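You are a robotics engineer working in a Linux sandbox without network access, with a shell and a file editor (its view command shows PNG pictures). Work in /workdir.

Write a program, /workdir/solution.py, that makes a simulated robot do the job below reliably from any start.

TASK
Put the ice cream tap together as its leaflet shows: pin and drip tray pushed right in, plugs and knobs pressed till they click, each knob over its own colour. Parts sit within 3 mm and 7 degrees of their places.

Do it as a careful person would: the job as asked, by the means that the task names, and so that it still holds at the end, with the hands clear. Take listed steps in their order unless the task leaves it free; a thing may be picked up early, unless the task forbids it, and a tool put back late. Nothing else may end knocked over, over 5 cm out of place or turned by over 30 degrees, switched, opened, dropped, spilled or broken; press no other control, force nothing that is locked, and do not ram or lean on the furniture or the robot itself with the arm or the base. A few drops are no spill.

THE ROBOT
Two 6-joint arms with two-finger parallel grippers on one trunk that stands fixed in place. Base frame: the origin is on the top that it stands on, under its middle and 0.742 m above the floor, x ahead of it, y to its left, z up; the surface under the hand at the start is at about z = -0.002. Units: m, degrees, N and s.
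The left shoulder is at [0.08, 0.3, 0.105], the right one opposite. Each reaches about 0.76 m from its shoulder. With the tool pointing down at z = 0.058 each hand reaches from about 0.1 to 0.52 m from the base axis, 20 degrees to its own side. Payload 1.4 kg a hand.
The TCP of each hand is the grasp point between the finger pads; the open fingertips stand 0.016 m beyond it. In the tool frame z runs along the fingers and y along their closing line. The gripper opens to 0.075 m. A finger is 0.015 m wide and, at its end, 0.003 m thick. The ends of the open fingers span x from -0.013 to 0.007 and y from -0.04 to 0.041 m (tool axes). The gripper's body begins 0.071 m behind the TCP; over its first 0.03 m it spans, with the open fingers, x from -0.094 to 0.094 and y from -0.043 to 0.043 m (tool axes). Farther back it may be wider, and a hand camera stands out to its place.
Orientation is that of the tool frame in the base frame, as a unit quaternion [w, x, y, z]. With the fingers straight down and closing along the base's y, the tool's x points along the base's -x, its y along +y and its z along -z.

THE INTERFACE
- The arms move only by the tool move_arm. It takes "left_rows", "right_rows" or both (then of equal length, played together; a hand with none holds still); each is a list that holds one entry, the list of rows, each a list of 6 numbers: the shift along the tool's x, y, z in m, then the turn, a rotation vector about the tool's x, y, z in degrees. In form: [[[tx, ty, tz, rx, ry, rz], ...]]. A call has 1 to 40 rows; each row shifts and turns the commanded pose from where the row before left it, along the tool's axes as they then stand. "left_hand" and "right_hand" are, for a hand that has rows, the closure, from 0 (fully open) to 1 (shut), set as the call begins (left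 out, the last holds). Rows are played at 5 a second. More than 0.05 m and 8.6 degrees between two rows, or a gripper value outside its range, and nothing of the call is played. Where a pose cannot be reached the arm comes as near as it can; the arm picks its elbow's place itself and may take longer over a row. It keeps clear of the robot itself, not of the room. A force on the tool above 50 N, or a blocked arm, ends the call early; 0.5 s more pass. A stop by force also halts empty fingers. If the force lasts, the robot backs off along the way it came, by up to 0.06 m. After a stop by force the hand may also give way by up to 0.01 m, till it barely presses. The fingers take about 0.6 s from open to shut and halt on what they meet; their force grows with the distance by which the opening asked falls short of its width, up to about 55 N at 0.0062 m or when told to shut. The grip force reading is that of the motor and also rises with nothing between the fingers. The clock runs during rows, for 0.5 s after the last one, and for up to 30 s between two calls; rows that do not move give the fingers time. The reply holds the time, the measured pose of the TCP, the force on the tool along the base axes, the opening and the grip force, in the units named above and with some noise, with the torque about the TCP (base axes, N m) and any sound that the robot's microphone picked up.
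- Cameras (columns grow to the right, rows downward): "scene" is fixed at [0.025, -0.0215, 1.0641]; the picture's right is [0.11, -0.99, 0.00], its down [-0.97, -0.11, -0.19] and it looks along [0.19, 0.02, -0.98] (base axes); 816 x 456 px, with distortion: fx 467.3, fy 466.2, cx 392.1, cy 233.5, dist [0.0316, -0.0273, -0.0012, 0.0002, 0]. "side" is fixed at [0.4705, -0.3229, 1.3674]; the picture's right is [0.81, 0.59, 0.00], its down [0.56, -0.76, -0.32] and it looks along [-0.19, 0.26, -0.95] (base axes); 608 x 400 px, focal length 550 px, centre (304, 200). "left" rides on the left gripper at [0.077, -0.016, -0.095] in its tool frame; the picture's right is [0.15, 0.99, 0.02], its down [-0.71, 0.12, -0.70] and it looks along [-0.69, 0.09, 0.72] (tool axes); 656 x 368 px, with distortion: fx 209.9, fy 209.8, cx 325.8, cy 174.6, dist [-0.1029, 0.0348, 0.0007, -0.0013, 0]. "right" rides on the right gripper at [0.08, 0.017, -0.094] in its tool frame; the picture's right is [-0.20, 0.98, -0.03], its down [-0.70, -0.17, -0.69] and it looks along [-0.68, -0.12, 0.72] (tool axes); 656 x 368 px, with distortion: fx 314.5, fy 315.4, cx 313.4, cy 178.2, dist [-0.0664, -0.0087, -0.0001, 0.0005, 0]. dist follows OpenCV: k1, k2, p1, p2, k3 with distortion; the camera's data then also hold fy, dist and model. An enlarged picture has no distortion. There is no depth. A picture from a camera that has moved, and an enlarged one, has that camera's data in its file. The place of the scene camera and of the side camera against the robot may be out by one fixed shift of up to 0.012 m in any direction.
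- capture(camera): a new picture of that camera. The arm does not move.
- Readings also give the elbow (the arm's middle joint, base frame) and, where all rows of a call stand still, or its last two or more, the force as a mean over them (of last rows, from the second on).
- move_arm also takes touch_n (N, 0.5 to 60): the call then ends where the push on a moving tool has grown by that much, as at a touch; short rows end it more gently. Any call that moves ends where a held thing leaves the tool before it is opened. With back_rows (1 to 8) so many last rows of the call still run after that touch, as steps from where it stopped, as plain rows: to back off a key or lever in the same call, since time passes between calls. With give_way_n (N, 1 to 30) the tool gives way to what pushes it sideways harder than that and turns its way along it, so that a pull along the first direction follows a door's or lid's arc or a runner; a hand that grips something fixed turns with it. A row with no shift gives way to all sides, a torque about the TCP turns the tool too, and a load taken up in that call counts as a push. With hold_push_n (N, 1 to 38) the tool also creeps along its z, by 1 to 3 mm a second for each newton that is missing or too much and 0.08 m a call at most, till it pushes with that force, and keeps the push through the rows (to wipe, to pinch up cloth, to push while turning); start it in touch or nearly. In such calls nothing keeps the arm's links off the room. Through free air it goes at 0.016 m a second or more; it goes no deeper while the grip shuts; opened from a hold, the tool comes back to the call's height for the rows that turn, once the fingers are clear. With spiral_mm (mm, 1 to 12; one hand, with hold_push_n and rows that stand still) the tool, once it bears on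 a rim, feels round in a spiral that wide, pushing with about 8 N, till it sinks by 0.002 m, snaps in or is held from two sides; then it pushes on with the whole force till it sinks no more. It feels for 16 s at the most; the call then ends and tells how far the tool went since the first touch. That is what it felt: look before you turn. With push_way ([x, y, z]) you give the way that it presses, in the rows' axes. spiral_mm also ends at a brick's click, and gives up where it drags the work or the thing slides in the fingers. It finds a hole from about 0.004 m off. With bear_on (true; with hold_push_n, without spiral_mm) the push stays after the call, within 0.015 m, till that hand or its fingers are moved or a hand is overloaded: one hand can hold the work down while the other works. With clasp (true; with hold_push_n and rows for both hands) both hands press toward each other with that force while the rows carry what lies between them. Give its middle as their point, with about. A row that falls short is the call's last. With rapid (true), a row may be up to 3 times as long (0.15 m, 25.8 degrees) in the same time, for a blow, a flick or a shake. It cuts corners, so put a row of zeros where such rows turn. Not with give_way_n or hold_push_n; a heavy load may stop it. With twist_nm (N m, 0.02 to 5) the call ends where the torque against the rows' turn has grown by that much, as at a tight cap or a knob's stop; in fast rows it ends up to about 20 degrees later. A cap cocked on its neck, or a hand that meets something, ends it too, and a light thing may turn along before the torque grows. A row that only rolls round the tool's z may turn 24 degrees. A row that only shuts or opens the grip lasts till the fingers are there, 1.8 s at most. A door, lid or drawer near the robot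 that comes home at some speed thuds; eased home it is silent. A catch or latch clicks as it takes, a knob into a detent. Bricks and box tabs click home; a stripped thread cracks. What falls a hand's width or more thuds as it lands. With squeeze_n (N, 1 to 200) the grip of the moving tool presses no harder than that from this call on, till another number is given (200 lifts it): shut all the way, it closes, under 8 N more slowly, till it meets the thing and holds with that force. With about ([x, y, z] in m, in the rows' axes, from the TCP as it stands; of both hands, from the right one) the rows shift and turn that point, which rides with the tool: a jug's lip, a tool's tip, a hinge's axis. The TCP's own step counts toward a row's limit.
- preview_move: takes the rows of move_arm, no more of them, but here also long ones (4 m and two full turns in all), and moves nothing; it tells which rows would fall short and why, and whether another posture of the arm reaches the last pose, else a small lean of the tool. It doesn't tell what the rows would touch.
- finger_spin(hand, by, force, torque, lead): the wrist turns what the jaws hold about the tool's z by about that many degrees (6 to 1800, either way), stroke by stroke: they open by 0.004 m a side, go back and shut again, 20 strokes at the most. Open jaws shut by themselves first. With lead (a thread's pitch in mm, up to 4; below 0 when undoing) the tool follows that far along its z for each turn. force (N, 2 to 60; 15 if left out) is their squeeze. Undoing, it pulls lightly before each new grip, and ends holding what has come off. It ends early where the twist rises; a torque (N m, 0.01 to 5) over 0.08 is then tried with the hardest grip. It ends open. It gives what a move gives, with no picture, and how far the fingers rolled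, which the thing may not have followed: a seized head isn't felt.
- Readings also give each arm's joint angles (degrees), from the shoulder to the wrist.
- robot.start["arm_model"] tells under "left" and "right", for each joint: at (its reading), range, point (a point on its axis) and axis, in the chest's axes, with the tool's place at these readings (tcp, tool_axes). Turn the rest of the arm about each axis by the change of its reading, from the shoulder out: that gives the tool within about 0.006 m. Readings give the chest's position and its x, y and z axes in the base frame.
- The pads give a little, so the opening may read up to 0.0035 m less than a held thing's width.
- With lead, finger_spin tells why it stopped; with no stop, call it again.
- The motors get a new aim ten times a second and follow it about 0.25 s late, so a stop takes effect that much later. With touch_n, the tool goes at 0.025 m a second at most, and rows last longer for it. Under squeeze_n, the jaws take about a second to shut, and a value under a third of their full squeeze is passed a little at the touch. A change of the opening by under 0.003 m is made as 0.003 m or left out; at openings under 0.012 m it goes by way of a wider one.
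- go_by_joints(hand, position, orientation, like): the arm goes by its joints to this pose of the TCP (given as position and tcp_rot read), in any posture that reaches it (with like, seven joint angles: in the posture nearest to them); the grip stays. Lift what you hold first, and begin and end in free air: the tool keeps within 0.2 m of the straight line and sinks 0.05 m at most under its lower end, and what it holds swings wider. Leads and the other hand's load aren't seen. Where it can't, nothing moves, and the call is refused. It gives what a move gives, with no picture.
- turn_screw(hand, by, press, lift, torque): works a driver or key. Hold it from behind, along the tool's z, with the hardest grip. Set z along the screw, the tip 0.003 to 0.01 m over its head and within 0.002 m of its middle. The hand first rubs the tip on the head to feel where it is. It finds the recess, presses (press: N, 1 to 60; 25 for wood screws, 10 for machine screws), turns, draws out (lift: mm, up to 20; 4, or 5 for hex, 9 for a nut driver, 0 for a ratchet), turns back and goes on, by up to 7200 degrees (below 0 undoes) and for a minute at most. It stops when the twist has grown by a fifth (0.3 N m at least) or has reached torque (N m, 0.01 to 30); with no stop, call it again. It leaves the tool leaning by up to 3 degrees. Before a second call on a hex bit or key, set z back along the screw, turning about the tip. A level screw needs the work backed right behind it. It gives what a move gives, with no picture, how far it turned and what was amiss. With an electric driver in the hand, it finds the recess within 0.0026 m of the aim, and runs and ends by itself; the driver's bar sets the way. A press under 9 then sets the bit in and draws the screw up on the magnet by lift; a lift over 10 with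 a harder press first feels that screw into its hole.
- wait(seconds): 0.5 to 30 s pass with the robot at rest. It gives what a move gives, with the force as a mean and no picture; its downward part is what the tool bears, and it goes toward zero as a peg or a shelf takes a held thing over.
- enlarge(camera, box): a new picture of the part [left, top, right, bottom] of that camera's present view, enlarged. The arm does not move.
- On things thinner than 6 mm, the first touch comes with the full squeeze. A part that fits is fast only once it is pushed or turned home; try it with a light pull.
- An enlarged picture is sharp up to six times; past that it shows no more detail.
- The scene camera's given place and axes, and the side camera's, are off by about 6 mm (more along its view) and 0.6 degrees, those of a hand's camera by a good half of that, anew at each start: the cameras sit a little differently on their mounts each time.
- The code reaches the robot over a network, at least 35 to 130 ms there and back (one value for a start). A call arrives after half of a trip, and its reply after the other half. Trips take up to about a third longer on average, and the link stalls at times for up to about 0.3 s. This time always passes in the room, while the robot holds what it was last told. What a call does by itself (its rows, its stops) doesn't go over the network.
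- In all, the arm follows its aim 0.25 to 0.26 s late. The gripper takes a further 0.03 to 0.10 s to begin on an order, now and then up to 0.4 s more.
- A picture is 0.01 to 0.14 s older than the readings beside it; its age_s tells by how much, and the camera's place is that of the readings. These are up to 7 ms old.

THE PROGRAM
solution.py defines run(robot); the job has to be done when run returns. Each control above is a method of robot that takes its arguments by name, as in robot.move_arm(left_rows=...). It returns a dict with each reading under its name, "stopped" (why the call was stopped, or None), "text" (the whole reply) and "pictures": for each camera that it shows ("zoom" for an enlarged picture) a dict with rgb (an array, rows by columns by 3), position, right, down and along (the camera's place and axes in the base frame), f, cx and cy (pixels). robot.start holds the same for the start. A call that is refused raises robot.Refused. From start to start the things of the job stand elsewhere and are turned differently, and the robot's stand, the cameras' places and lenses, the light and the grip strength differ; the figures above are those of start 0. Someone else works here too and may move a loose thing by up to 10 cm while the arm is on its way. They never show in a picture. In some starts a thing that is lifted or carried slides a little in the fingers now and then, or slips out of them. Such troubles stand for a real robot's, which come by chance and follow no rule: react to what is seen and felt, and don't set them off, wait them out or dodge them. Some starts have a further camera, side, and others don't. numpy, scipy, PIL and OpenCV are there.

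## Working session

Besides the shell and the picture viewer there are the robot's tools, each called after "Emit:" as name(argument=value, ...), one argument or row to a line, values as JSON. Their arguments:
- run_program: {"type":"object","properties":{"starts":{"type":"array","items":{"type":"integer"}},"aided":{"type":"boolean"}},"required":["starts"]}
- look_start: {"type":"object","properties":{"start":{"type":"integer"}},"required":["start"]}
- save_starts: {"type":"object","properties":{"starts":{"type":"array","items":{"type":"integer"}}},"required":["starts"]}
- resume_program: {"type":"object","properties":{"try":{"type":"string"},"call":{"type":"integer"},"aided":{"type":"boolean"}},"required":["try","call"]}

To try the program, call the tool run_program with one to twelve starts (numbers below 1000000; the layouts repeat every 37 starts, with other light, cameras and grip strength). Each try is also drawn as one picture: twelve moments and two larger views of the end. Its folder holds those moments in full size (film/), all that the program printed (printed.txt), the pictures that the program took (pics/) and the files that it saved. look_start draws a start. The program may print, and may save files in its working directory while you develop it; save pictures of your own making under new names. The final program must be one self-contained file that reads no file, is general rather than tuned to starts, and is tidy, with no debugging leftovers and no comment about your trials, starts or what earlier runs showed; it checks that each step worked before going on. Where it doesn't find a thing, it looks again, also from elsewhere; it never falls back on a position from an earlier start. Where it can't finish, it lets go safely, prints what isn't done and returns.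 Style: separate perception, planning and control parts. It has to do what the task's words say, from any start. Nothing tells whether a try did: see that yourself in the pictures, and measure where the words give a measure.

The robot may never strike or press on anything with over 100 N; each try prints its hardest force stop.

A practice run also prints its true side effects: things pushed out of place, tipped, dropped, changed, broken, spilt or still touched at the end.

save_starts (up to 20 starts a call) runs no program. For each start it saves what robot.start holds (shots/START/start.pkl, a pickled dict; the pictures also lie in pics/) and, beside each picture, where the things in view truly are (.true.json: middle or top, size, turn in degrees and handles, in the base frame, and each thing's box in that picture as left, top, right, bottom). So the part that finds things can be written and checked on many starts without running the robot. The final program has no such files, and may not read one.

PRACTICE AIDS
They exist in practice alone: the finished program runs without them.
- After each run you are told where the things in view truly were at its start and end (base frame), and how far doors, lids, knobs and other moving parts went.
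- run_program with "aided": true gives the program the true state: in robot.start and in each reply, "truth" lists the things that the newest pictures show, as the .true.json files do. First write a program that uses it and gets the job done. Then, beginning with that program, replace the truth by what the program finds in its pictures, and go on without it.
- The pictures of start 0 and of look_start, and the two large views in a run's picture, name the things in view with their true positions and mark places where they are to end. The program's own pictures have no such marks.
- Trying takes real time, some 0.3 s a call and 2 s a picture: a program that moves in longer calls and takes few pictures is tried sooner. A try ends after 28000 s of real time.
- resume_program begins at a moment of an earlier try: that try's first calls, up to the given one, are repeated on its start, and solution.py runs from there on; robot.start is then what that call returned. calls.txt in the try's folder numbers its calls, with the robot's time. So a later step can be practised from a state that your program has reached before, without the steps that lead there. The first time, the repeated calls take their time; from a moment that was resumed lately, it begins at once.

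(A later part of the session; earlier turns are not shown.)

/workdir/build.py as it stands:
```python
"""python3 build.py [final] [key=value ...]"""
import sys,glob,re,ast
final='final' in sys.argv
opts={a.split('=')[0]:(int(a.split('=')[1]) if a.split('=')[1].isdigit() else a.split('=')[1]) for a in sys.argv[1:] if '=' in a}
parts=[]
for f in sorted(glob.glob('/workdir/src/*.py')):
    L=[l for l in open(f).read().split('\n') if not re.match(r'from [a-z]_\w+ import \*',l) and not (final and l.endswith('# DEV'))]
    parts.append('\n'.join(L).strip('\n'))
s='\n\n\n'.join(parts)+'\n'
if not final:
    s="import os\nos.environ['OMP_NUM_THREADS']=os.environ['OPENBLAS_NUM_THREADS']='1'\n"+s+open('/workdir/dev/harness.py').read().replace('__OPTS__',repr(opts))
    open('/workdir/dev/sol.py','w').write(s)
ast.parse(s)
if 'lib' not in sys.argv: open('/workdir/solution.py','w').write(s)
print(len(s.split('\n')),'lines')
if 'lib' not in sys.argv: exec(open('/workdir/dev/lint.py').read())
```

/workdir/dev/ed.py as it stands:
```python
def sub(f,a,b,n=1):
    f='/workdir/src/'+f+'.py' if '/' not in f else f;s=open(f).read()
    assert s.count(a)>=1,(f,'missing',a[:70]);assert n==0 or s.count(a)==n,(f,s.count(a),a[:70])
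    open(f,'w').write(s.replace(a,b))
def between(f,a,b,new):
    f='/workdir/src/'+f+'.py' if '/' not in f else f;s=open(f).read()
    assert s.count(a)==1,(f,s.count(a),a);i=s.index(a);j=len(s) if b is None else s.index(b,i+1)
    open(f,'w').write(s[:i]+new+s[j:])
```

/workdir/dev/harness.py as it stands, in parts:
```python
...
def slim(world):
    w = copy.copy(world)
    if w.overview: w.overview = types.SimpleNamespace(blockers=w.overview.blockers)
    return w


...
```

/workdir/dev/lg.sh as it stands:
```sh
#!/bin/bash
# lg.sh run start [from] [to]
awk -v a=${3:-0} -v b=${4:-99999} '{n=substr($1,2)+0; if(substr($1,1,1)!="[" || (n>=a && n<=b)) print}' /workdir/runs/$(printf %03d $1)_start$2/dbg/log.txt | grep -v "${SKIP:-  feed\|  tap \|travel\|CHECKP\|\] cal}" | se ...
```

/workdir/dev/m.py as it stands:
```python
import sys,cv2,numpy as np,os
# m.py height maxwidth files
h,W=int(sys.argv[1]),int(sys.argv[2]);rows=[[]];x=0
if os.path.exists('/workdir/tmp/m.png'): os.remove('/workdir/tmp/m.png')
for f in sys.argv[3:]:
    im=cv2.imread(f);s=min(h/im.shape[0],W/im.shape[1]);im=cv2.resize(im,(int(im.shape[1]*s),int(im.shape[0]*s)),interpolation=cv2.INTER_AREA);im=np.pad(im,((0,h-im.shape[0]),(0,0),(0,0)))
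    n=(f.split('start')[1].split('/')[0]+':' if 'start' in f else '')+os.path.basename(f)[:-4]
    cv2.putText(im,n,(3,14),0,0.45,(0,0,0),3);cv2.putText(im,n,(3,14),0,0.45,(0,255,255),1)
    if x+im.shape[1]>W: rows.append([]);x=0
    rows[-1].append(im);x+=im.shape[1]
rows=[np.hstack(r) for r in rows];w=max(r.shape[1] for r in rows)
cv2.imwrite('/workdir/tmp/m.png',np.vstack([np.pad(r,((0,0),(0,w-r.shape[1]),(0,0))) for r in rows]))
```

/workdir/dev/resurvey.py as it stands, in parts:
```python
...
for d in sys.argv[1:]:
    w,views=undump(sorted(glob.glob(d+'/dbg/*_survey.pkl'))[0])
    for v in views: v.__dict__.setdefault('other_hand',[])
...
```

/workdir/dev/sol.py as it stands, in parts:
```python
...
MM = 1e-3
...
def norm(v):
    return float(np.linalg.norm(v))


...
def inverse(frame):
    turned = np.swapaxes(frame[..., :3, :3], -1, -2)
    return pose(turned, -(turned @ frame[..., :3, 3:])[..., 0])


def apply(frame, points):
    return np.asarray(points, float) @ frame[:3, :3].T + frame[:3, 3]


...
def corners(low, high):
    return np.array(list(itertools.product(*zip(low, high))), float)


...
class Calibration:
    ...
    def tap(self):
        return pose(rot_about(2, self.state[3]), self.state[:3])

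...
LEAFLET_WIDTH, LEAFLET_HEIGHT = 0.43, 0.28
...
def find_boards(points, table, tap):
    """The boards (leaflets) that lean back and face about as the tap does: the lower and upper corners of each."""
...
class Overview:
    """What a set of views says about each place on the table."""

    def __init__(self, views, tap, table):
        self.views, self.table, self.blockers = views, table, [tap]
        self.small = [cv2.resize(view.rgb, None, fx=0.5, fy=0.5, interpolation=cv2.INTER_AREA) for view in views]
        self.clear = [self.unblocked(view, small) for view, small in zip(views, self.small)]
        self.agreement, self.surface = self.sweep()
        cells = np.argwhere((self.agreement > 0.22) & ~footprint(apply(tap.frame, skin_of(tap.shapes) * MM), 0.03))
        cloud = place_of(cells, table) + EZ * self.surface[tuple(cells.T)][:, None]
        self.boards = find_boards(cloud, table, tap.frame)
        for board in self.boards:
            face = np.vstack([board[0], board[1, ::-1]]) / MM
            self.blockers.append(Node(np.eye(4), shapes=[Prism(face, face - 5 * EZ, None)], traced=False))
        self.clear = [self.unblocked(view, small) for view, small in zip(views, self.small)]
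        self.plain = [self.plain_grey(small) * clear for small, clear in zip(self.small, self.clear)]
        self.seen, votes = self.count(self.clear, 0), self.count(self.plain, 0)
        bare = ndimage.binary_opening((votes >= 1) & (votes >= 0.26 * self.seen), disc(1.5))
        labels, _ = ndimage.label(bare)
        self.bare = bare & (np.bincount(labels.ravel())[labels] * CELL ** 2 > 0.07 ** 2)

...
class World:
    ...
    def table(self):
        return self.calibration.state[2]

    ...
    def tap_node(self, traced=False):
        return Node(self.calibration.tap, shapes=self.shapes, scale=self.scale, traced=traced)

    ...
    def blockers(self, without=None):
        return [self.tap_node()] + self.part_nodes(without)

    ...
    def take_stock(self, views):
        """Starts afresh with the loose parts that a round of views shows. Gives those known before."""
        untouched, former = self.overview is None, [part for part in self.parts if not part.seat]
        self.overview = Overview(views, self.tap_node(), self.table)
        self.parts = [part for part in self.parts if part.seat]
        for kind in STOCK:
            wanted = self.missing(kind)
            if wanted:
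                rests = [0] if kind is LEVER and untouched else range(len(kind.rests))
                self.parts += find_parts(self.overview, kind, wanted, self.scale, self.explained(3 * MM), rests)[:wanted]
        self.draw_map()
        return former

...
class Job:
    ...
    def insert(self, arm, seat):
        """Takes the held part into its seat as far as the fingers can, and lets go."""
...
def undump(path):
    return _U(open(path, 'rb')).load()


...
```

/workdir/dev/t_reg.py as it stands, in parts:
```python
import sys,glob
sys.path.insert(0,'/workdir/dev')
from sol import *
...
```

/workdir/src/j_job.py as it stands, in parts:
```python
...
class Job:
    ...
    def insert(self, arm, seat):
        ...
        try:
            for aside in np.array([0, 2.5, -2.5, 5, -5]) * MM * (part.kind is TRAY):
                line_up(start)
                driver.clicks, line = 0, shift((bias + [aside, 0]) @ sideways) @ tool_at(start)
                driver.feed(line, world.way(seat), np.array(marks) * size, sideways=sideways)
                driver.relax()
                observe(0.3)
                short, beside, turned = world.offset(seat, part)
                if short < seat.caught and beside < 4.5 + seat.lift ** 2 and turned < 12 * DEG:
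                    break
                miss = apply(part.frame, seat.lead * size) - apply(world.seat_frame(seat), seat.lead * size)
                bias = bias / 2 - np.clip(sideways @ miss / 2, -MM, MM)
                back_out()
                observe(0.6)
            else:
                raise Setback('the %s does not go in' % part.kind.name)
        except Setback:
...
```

```bash
cd /workdir && sed -n '/^def find_boards/,/^class Overview/p' src/f_table.py; cat > /tmp/x.py <<'EOF'
import sys,glob
sys.path.insert(0,'/workdir/dev')
from sol import *
for p in sorted(glob.glob('runs/02[0-3]*/dbg/*_ck.pkl')):
    if not os.path.exists(p[:-6]+'map.png'): continue
    try: w=undump(p).world
    except Exception as e: continue
    b=[apply(inverse(w.calibration.tap),n.shapes[0].corners[0,:2].mean(0)*MM)[:2] for n in w.overview.blockers[1:]]
    print(p[6:-7].replace('_start',':').replace('/dbg/',':'),*['(%.2f %.2f)'%tuple(x) for x in b],end=' | ')
EOF
python3 /tmp/x.py
```

```text
def find_boards(points, table, tap):
    """The boards (leaflets) that lean back and face about as the tap does: the lower and upper corners of each."""
    boards = []
    headings, slopes = np.meshgrid(heading(tap[:3, 0]) + np.arange(-15, 16, 1.0) * DEG, np.arange(56, 76, 2.5) * DEG)
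    normals = (ring(headings) - EZ / np.tan(slopes)[..., None]).reshape(-1, 3)
    points = points - table * EZ
    for _ in range(7):
        high = points[points[:, 2] > 0.02]
        votes = np.array([np.bincount(np.clip(high @ n / 0.004, 0, 249).astype(int), minlength=250) for n in normals])
        votes[:, [0, -1]] = 0
        best, offset = np.unravel_index(ndimage.uniform_filter1d(votes * 1.0, 3).argmax(), votes.shape)
        back, slope, offset = level(headings.flat[best]), math.tan(slopes.flat[best]), (offset + 0.5) * 0.004
        along, behind = np.cross(EZ, back), points @ normals[best] - offset
        strips = np.round(points @ along / 0.005).astype(int) + 300
        counts = np.bincount(strips[(np.abs(behind) < 0.008) & (points[:, 2] > 0.035)], minlength=600)
        runs, _ = ndimage.label(ndimage.binary_closing(ndimage.binary_opening(counts >= 5, [1] * 2), [1] * 10))
        run = np.flatnonzero(runs == np.bincount(runs, counts * (runs > 0)).argmax())
        run = np.sort(run[np.argsort(np.abs((run - 300) * 0.005 - tap[:3, 3] @ along))[:int(LEAFLET_WIDTH / 0.005)]])
        within = (strips >= run[0] - 3) & (strips <= run[-1] + 3)
        on_it = points[within & (np.abs(behind) < 0.008), 2]
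        if runs.any() and (on_it > 0.06).sum() > 60 and ((on_it > 0.02) & (on_it < 0.06)).sum() > 60 and len(run) > 24:
            ends = (run[[0, -1]] + [-301, -299]) * 0.005
            far = int(ends.sum() > 0)
            ends[far] += (2 * far - 1) * max(LEAFLET_WIDTH - np.ptp(ends), 0)
            boards.append(np.array([[back * (offset + z / slope) + along * end + EZ * (table + z) for end in ends]
                                    for z in (0, LEAFLET_HEIGHT)]))
            points = points[~within | (behind < -0.02)]
        else:
            points = points[~within | (np.abs(behind) > 0.008)]
    return boards


class Overview:
20:1:0170 (0.00 -0.46) | 20:2:0064 (0.14 0.03) (0.14 0.65) (0.01 -0.44) | 20:2:0605 (0.14 0.00) (0.14 0.66) (-0.00 -0.45) | 20:2:0736 (0.14 0.01) (-0.00 -0.45) (0.14 0.65) | 20:3:0057 (0.14 -0.00) (0.00 -0.45) (0.13 0.61) | 20:3:0714 (0.14 0.00) (0.00 -0.46) (0.13 0.66) | 20:3:0797 (0.14 0.01) (0.13 0.66) (0.00 -0.46) | 20:5:0064 (0.14 0.00) (0.00 -0.45) (0.14 0.66) (-0.19 -0.57) | 20:5:0539 (0.12 0.02) (0.03 0.68) (0.04 -0.47) | 20:5:0730 (0.11 0.01) (0.04 -0.44) (0.04 0.67) | 20:5:1052 (0.12 0.02) (0.04 -0.46) (0.02 0.66) | 20:7:0056 (0.13 0.00) (-0.02 -0.43) (0.15 0.67) | 20:7:0136 (0.13 0.02) (-0.02 -0.45) (0.15 0.66) | 20:7:0340 (0.13 0.00) (-0.02 -0.45) (0.14 0.66) | 20:7:0756 (0.13 0.00) (-0.02 -0.53) (0.15 0.67) | 20:7:0955 (0.13 0.00) (-0.04 -0.45) (0.15 0.66) | 20:7:1207 (0.14 0.00) (-0.02 -0.49) (0.15 0.66) | 20:7:1402 (0.14 0.00) (-0.02 -0.45) (0.15 0.70) | 20:9:0060 (0.14 0.01) (0.03 -0.44) (0.10 0.73) | 20:9:0834 (0.14 0.01) (0.03 -0.45) (0.08 0.67) (-0.16 -0.57) | 21:0:0056 (0.14 -0.00) (0.00 -0.45) (0.14 0.62) | 21:1:0092 (0.01 -0.46) (0.14 0.03) (-0.20 -0.55) (0.13 0.62) | 21:1:0284 (0.01 -0.45) (0.13 0.03) (0.12 0.67) (-0.21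 -0.55) | 21:1:0352 (0.14 0.00) (0.01 -0.45) | 21:1:0602 (0.01 -0.45) (0.14 0.00) (0.12 0.67) | 21:10:0060 (0.14 0.00) (0.14 0.67) (-0.00 -0.44) | 21:11:0060 (0.14 0.00) (-0.00 -0.44) (0.14 0.64) | 21:12:0060 (0.14 0.01) (0.03 -0.44) (0.10 0.67) | 21:13:0060 (0.12 -0.02) (0.14 0.67) (-0.00 -0.45) | 21:13:0233 (0.12 -0.01) (0.14 0.68) (-0.00 -0.45) (0.30 0.49) | 21:13:0371 (0.12 -0.01) (0.14 0.66) (-0.00 -0.46) | 21:13:0457 (0.12 -0.01) (0.14 0.67) (0.00 -0.45) | 21:13:0748 (0.12 0.00) (0.14 0.66) (0.00 -0.45) | 21:13:1162 (0.12 -0.00) (0.14 0.66) (0.00 -0.46) | 21:13:1287 (0.12 -0.01) (0.14 0.67) (-0.00 -0.46) (0.28 0.43) | 21:13:1430 (0.12 -0.01) (0.14 0.66) (-0.00 -0.46) | 21:19:0057 (0.13 0.06) (0.13 0.66) (-0.00 -0.44) | 21:19:0342 (0.13 0.67) (0.14 -0.00) (-0.01 -0.46) | 21:19:0854 (0.14 0.66) (0.14 0.00) | 21:2:0064 (0.14 0.03) (0.00 -0.44) (0.14 0.66) | 21:4:0060 (0.00 -0.45) (0.14 -0.01) (0.14 0.66) (-0.20 -0.57) | 21:6:0060 (0.14 0.01) (0.14 0.65) (0.00 -0.44) | 21:6:0255 (0.14 -0.02) (0.14 0.65) (0.00 -0.46) | 21:6:0824 (0.14 0.00) (-0.00 -0.44) (0.14 0.65) | 21:7:0060 (0.13 0.00) (-0.02 -0.44) (0.15 0.66) | 21:8:0060 (0.13 0.00) (-0.04 -0.45) (0.19 0.65) | 21:8:0178 (0.13 0.01) (-0.04 -0.45) (0.19 0.65) | 21:8:0247 (0.12 -0.02) (-0.04 -0.45) (0.19 0.60) | 22:11:0060 (0.14 -0.00) (0.00 -0.44) (0.14 0.66) | 22:11:0873 (0.14 -0.00) (0.00 -0.45) (0.14 0.66) | 22:12:0056 (0.14 0.01) (0.03 -0.44) (0.10 0.67) | 22:12:0690 (0.14 0.01) (0.03 -0.45) (0.10 0.67) (-0.13 -0.60) | 22:12:1027 (0.14 0.01) (0.03 -0.45) (0.09 0.67) | 22:13:0060 (0.12 -0.01) (0.14 0.65) (-0.00 -0.45) | 22:14:0056 (0.14 0.00) (0.01 -0.46) (0.13 0.65) (-0.20 -0.48) | 22:14:0337 (0.14 0.00) (0.13 0.65) (0.01 -0.47) | 22:14:0488 (0.14 0.00) (0.13 0.65) (0.01 -0.46) | 22:14:0954 (0.14 0.00) (0.13 0.65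) (0.01 -0.46) | 22:14:1168 (0.14 -0.00) (0.13 0.65) (0.01 -0.44) | 22:15:0060 (0.15 -0.00) (-0.01 -0.45) (0.16 0.66) | 22:15:0373 (0.14 -0.00) (-0.01 -0.46) (0.15 0.67) (0.16 0.94) | 22:2:0064 (0.14 0.00) (0.00 -0.45) (0.14 0.65) | 22:3:0056 (0.14 0.00) (0.00 -0.45) (0.14 0.55) | 22:3:0342 (0.14 0.00) (0.00 -0.46) (0.13 0.67) | 22:3:0388 (0.14 0.00) (0.13 0.66) (-0.01 -0.46) | 22:3:0434 (0.14 0.00) (0.00 -0.46) (0.13 0.67) | 22:4:0060 (0.00 -0.46) (0.14 0.00) (0.14 0.66) (-0.20 -0.58) | 22:4:0350 (0.00 -0.46) (0.14 0.00) (0.14 0.66) (-0.20 -0.57) | 22:4:1149 (0.14 -0.01) (0.00 -0.46) | 22:5:0064 (0.14 0.00) (0.00 -0.45) (0.14 0.66) (-0.19 -0.57) | 22:7:0056 (0.13 -0.00) (-0.02 -0.43) (0.15 0.67) | 22:7:0797 (0.13 -0.00) (-0.03 -0.57) (0.15 0.67) | 22:8:0064 (0.13 0.00) (-0.04 -0.45) (0.19 0.65) | 22:9:0065 (0.13 0.01) (0.03 -0.44) | 22:9:0597 (0.14 0.01) (0.02 -0.45) (0.09 0.66) | 23:15:0060 (0.15 -0.00) (-0.01 -0.45) (0.16 0.65) | 23:15:0473 (0.15 -0.00) (-0.01 -0.45) (0.16 0.66) (0.16 0.94) | 23:16:0064 (0.12 0.02) (0.02 -0.45) (0.12 0.67) | 23:16:0423 (0.12 0.02) (0.02 -0.46) (0.12 0.67) (0.13 0.96) | 23:17:0060 (0.14 -0.01) (0.18 0.65) (-0.03 -0.44) | 23:17:0747 (0.14 -0.01) (0.18 0.65) (-0.03 -0.45) (0.31 0.41) | 23:18:0060 (0.14 -0.00) (-0.00 -0.45) (0.14 0.66) | 23:18:1070 (0.14 -0.01) (0.00 -0.46) (0.14 0.66) | 23:3:0056 (0.14 0.00) (0.00 -0.45) (0.14 0.55) | 23:3:0779 (0.14 0.00) (-0.00 -0.46) (0.13 0.66) | 23:3:0864 (0.14 0.00) (0.13 0.64) (-0.01 -0.46) | 23:37:0061 (0.00 -0.45) (0.14 0.00) (0.15 0.58) | 23:38:0081 (0.01 -0.46) (0.13 0.05) (0.14 0.62) | 23:38:0240 (0.01 -0.45) (0.13 0.00) (0.12 -0.94) (0.12 0.67) (-0.22 -0.55) | 23:43:0060 (0.14 0.00) (0.00 -0.44) (0.14 0.65) | 23:43:0430 (0.14 -0.01) (0.00 -0.46) (0.14 0.65) (-0.22 -0.56) | 23:43:1254 (0.14 0.00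) (0.00 -0.46) | 23:46:0070 (0.13 0.01) (0.03 -0.45) (-0.17 -0.57) | 23:47:0060 (0.14 0.00) (0.14 0.66) (-0.00 -0.45) | 23:51:0060 (0.14 -0.00) (0.01 -0.46) (0.12 0.65) (-0.21 -0.44) | 23:51:0230 (0.14 0.00) (0.01 -0.47) (0.12 0.66) | 23:51:0428 (0.14 -0.02) | 23:51:0975 (0.14 0.00) (0.01 -0.46) (0.13 0.65) | 23:56:0056 (0.14 0.00) (0.13 0.66) (-0.00 -0.45) | 23:56:1013 (0.14 0.00) (0.14 0.68) (-0.01 -0.46) | 23:56:1198 (0.14 0.00) (0.14 0.67) | 23:56:1391 (0.14 -0.01) (0.13 0.66) (0.00 -0.46) (0.36 0.20) | 
```

```bash
cd /workdir && cat dev/resurvey.py | head -30; python3 - <<'EOF'
import sys; sys.path.insert(0,'dev')
from ed import *
sub('f_table',"            points = points[~within | (behind < -0.02)]","            points = points[np.abs(points @ along - ends.mean()) > LEAFLET_WIDTH / 2 + 0.01]")
sub('f_table','''    """What a set of views says about each place on the table."""

    def __init__(self, views, tap, table):''','''    """What a set of views says about each place on the table. Boards seen before are kept unless they show again."""

    def __init__(self, views, tap, table, boards):''')
sub('f_table','''        self.boards = find_boards(cloud, table, tap.frame)
''','''        self.boards = find_boards(cloud, table, tap.frame)
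        self.boards += [old for old in boards if all(norm((old - new).mean((0, 1))) > 0.2 for new in self.boards)]
''')
sub('g_world',"Overview(views, self.tap_node(), self.table)","Overview(views, self.tap_node(), self.table, [] if untouched else self.overview.boards)")
EOF
sed -i 's/types.SimpleNamespace(blockers=w.overview.blockers)/types.SimpleNamespace(blockers=w.overview.blockers, boards=getattr(w.overview, "boards", []))/' dev/harness.py; python3 build.py lib; cat > /tmp/x.py <<'EOF'
import sys,glob
sys.path.insert(0,'/workdir/dev')
from sol import *
cv2.setNumThreads(1)
for d in sorted(glob.glob('runs/02[23]*'))[int(sys.argv[1])::2]:
    p=sorted(glob.glob(d+'/dbg/*_survey.pkl'))[0]
    w,views=undump(p)
    o=Overview(views,w.tap_node(),w.table,[])
    print(d[6:].replace('_start',':'),*['(%.2f %.2f)'%tuple(apply(inverse(w.calibration.tap),b[0].mean(0))[:2]) for b in o.boards],end=' | ')
EOF
(python3 /tmp/x.py 0 > tmp/a.txt 2>&1 & python3 /tmp/x.py 1 > tmp/b.txt 2>&1; wait); cat tmp/a.txt tmp/b.txt
```

```text
import sys;sys.path.insert(0,'/workdir/dev')
from sol import *
import sol,time,glob
for d in sys.argv[1:]:
    w,views=undump(sorted(glob.glob(d+'/dbg/*_survey.pkl'))[0])
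    for v in views: v.__dict__.setdefault('other_hand',[])
    for a in w.arms: a.errors=np.zeros(30)
    w.calibration=Calibration(w.arms);w.shapes=tap_shapes();w.flavours=None
    for a in w.arms: w.calibration.set_bracket(a,find_bracket(a,[v for v in views[:18] if v.arm is a]))
    out=[];sol.log=lambda *a: out.append(a[1][0]+str(a[2])[2:])
    t=time.time();w.find_tap(views[:18]);out.append('|');w.find_tap(views[18:]);out.append('|');w.track_tap(views,6*MM,SURE);print(d,*out,round(time.time()-t),w.calibration.state[:5],[(a.errors/DEG).round(1)[:6] for a in w.arms])
2981 lines
22:11 (0.14 -0.00) (0.00 -0.44) (0.14 0.66) | 22:13 (0.12 -0.01) (0.14 0.65) (-0.00 -0.45) | 22:15 (0.15 -0.00) (-0.01 -0.45) (0.16 0.66) | 22:3 (0.14 0.00) (0.00 -0.45) (0.13 0.55) | 22:5 (0.14 0.00) (0.00 -0.45) (0.14 0.66) | 22:8 (0.13 0.00) (-0.04 -0.45) (0.19 0.65) | 23:15 (0.15 -0.00) (-0.01 -0.45) (0.16 0.65) | 23:17 (0.14 -0.01) (0.18 0.65) (-0.03 -0.44) | 23:3 (0.14 0.00) (0.00 -0.45) (0.14 0.55) | 23:38 (0.01 -0.46) (0.13 0.05) (0.13 0.61) | 23:46 (0.13 0.01) (0.03 -0.45) (0.09 0.68) | 23:51 (0.14 -0.00) (0.01 -0.46) (0.12 0.65) | 22:12 (0.14 0.01) (0.03 -0.44) (0.10 0.67) | 22:14 (0.14 0.00) (0.01 -0.46) (0.13 0.65) | 22:2 (0.14 0.00) (0.00 -0.45) (0.14 0.65) | 22:4 (0.00 -0.46) (0.14 0.00) (0.14 0.66) | 22:7 (0.13 -0.00) (-0.02 -0.44) (0.15 0.67) | 22:9 (0.13 0.01) (0.03 -0.44) | 23:16 (0.12 0.02) (0.02 -0.45) (0.12 0.67) | 23:18 (0.14 -0.00) (-0.00 -0.45) (0.14 0.66) | 23:37 (0.00 -0.45) (0.14 0.00) (0.15 0.58) | 23:43 (0.14 0.00) (0.00 -0.44) (0.14 0.65) | 23:47 (0.14 0.00) (0.14 0.66) (-0.00 -0.45) | 23:56 (0.14 0.00) (0.13 0.66) (-0.00 -0.45) (0.36 0.17) | 
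```

```bash
cd /workdir && export W=125; dev/lg.sh 23 51 800 912 | grep -v "settled\|twin" | grep -A40 "transfer cocoa" | grep -v "] held" ; echo; dev/lg.sh 23 43 290 354 | grep -v "settled\|twin" | tail -16; SKIP="  tap\|  feed" dev/lg.sh 23 51 354 428 | grep -c travel
```

```text
[299 512s] offset [37.478 4.342 1.004]
[304 518s] held 0.53 62 [-0.3 -0. 0.1 -0. 0. 0. ] [43. 43. 36. 4. -24. -28. -43.]
[304 518s] offset [24.384 0.641 0.115]
[316 534s] held 0.52 57 [0.1 0.2 -0.3 -0.5 9.6 -0.5] [14. 25. 35. -12. -25. -35. -54.]
[316 534s] offset [8.594 7.19 10.07 ]
[322 540s] held 0.47 72 [0.2 -0.1 -0.2 -0.2 -0.1 -0.1] [33. 26. 33. -18. -47. -31. -40.]
[322 540s] offset [28.497 6.95 10.042]
[329 549s] held 0.45 74 [1. -0. -1.2 0.1 0.1 0.1] [29. 29. 13. -17. -28. -44. -41.]
[329 549s] offset [28.489 7.858 2.817]
[332 552s] held 0.37 74 [0.1 0.3 -0.2 0.5 0.3 0.4] [3. 11. 12. -4. -29. -46. -43.]
[332 552s] offset [24.62 0.959 0.413]
[349 596s] held 0.5 61 [-0.2 -0.7 0.3 0.6 -12.2 0.5] [11. 10. 37. -19. -47. -36. -25.]
[349 596s] offset [24.286 14.295 13.035]
[352 599s] held 0.52 62 [-0.2 -0. 0.2 -0. -0.1 -0. ] [37. 37. 37. -16. -46. -42. -50.]
[352 599s] offset [27.934 14.375 13.137]
[353 602s] SETBACK the plug keeps slipping in the fingers
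31
```

```bash
cd /workdir && sed -i 's/beside < 4.5 + seat.lift \*\* 2 and turned < 12/beside < 8.5 and turned < 12/' src/j_job.py; export W=125; dev/lg.sh 23 51 770 912 | grep -v "settled\|twin" | grep -A60 "transfer cocoa" | head -24; SKIP="  tap" dev/lg.sh 23 51 815 850 | grep feed | head -8;  ls runs/023_start51/dbg | grep "^08[1-4].*jpg" | tr '\n' ' '
```

```text
[772 1311s] transfer cocoa knob [-33. -55. 170.8] left 1.9 lean 100 None
[777 1324s] recognise cocoa knob 0.8 -0.0 [0.443 0.106 0.009] (0.54, ([0.1, -0.6, 23.7, 179.5, 0. , 0.1]))
[777 1324s] transfer cocoa knob [-33. -55. 170.8] right 3.6 lean -50 None
[782 1337s] recognise cocoa knob 0.42 -0.0 [0.447 0.107 0.009] (0.42, ([-0. , -0.8, -4.5, -0.7, -0. , -0. ]))
[792 1348s] picked cocoa knob miss 1.0 width 23.2
[795 1351s] held 0.62 72 [-0.1 -0.3 1. 0.8 12.3 0.9] [25. 41. 48. -27. -11. -38. -24.]
[801 1364s] held 0.56 83 [2.1 0.1 -3.2 1. -4.3 0.8] [41. 39. 75. -63. -26. -52. -53.]
[801 1364s] offset [25.718 4.094 4.943]
[805 1369s] held 0.55 79 [0.3 -0.1 -0.1 0.7 0.6 0.6] [52. 54. 60. -71. -65. -68. -68.]
[805 1369s] offset [12.859 0.673 1.09 ]
[819 1400s] held 0.55 82 [-0.1 -0. -0.1 0. 0.7 0. ] [64. 62. 60. -63. -67. -67. -56.]
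[819 1400s] offset [9.319 1.911 1.541]
[823 1404s] held 0.55 81 [0. -0.1 0.3 0.1 -0.4 0.1] [61. 63. 61. -68. -62. -65. -70.]
[823 1404s] offset [11.425 1.421 1.094]
[827 1408s] held 0.51 80 [-0.1 0.2 -0.5 0.1 -2.5 0.2] [55. 58. 62. -45. -55. -73. -69.]
[827 1408s] offset [11.183 2.091 2.596]
[831 1412s] held 0.56 76 [0. -0.2 0.3 -0. 0.5 -0. ] [65. 60. 64. -56. -74. -68. -59.]
[831 1412s] offset [12.229 1.157 0.808]
[844 1443s] held 0.56 84 [0. 0. 0.2 -0. 0.7 -0. ] [76. 72. 70. -61. -50. -55. -74.]
[844 1443s] offset [9.513 2.838 2.293]
[848 1447s] held 0.58 83 [-0.2 -0.1 -0. 0.6 0.7 0.6] [63. 71. 67. -60. -78. -74. -58.]
[848 1447s] offset [14.131 3.005 2.776]
[851 1450s] held 0.6 83 [0.1 -0. -0.3 0. 0.4 0.1] [77. 74. 77. -52. -78. -59. -63.]
[851 1450s] offset [13.787 0.889 0.551]
[816 1399s] feed 10.1 reached 4.5 push 2.9 behind 15.7 STIR [0.3 0.8 0.3 -0.3 0.4 -0.2]
[832 1415s] feed 1.9 reached 1.8 push 0.1 behind 0.3 [0.2 -0.2 0.2 -0.1 0. -0.1]
[833 1416s] feed 3.9 reached 3.1 push 1.1 behind 1.7 [0. 0.2 0. -0.2 0.2 -0.2]
[835 1423s] feed 5.8 reached 3.5 push 1.0 behind 6.0 STIR [1.5 -0. 1.4 -0.3 1.6 -0.3]
[837 1429s] feed 8.2 reached 3.6 push 1.4 behind 9.6 STIR [2.9 -0.2 2.7 -0.2 0.9 0.1]
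[839 1435s] feed 10.1 reached 3.6 push 1.6 behind 12.0 STIR [0.2 0.4 0.2 -0.4 0.1 -0.3]
[841 1442s] feed 10.1 reached 4.5 push 3.4 behind 14.5 STIR [0.9 1.1 0.9 -0.4 1. -0.3]
0819_held.jpg 0823_held.jpg 0827_held.jpg 0831_held.jpg 0844_held.jpg 0848_held.jpg 
```

```bash
cd /workdir && python3 dev/m.py 330 1500 runs/023_start51/dbg/{0777_rec,0782_rec,0801_held,0819_held}.jpg; export W=150;  dev/lg.sh 23 51 770 1100 | grep "twin\|recog\|transfer"
```

```text
[772 1311s] recognise cocoa knob 0.42 -0.0 [0.452 0.107 0.009] (0.4, ([0. , -0.5, 23.9, -179.5, -0. , -0.1]))
[772 1311s] transfer cocoa knob [-33. -55. 170.8] left 1.9 lean 100 None
[777 1324s] recognise cocoa knob 0.8 -0.0 [0.443 0.106 0.009] (0.54, ([0.1, -0.6, 23.7, 179.5, 0. , 0.1]))
[777 1324s] transfer cocoa knob [-33. -55. 170.8] right 3.6 lean -50 None
[782 1337s] recognise cocoa knob 0.42 -0.0 [0.447 0.107 0.009] (0.42, ([-0. , -0.8, -4.5, -0.7, -0. , -0. ]))
[801 1364s] twin cocoa knob 75 17
[975 1689s] transfer cocoa knob [-33. -55. 170.8] right 1.8 lean 80 None
[978 1705s] recognise cocoa knob 0.64 0.0 [0.265 0.001 0.008] (0.64, ([-0.1, -0.8, 1.9, -0.1, -0. , -0. ]))
[997 1733s] twin cocoa knob 125 -25
[1043 1794s] transfer berry knob [-33. 0. 170.8] right 1.7 lean 90 None
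[1048 1807s] recognise berry knob 0.73 0.0 [0.128 -0.028 0.009] (0.73, ([-0.4, 0. , -0.9, 0.2, -0. , 0. ]))
[1065 1834s] twin berry knob 178 20
```

View /workdir/tmp/m.png

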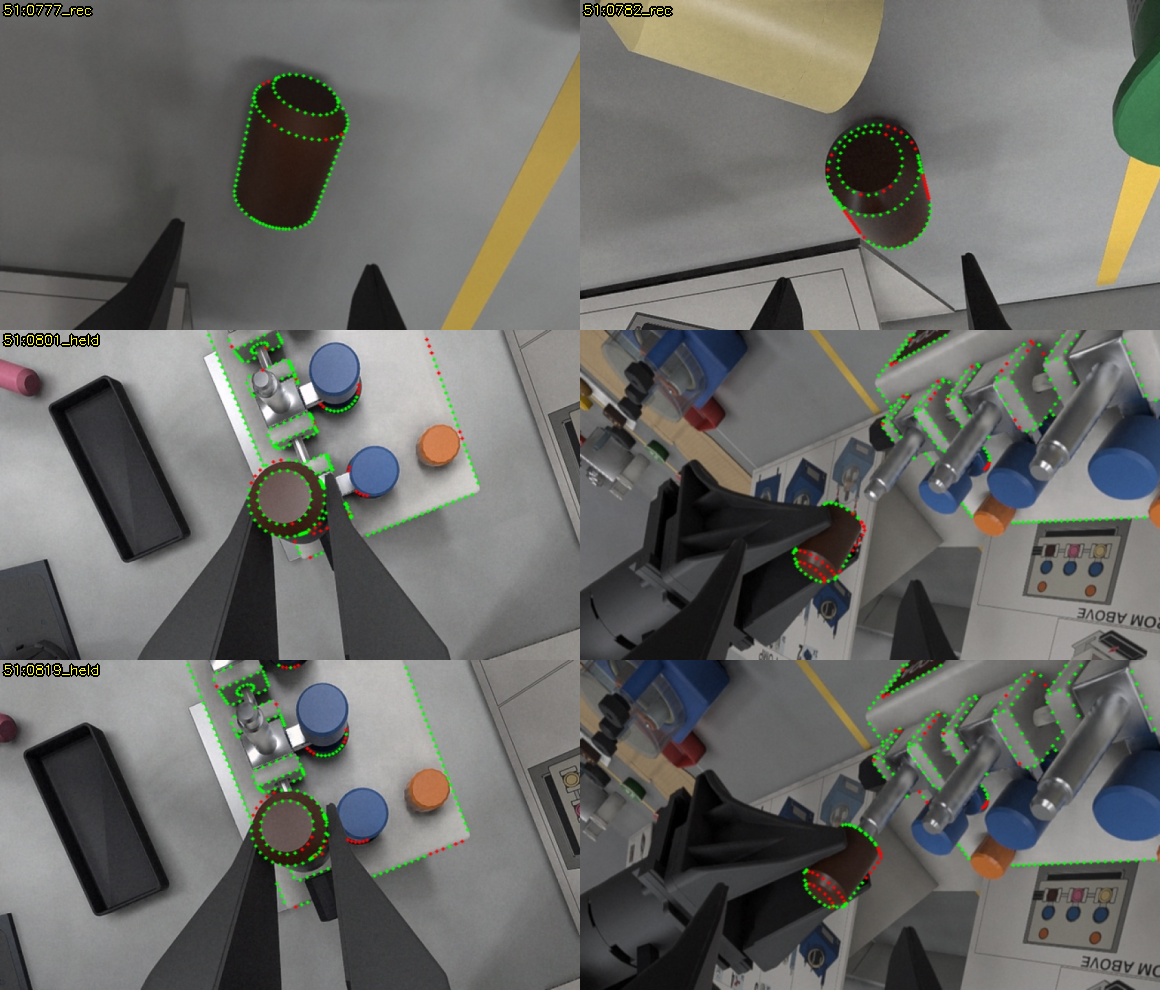

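```bash
cd /workdir && python3 build.py && wc -l src/*.py solution.py && ls runs | tail -15
```

```text
2981 lines
   214 src/a_geometry.py
   191 src/b_shapes.py
   130 src/c_models.py
   303 src/d_fit.py
   240 src/e_calibration.py
   267 src/f_table.py
   339 src/g_world.py
   447 src/h_planning.py
   181 src/i_control.py
   536 src/j_job.py
  2980 solution.py
  5828 total
022_start7
022_start8
022_start9
023_start15
023_start16
023_start17
023_start18
023_start3
023_start37
023_start38
023_start43
023_start46
023_start47
023_start51
023_start56
```

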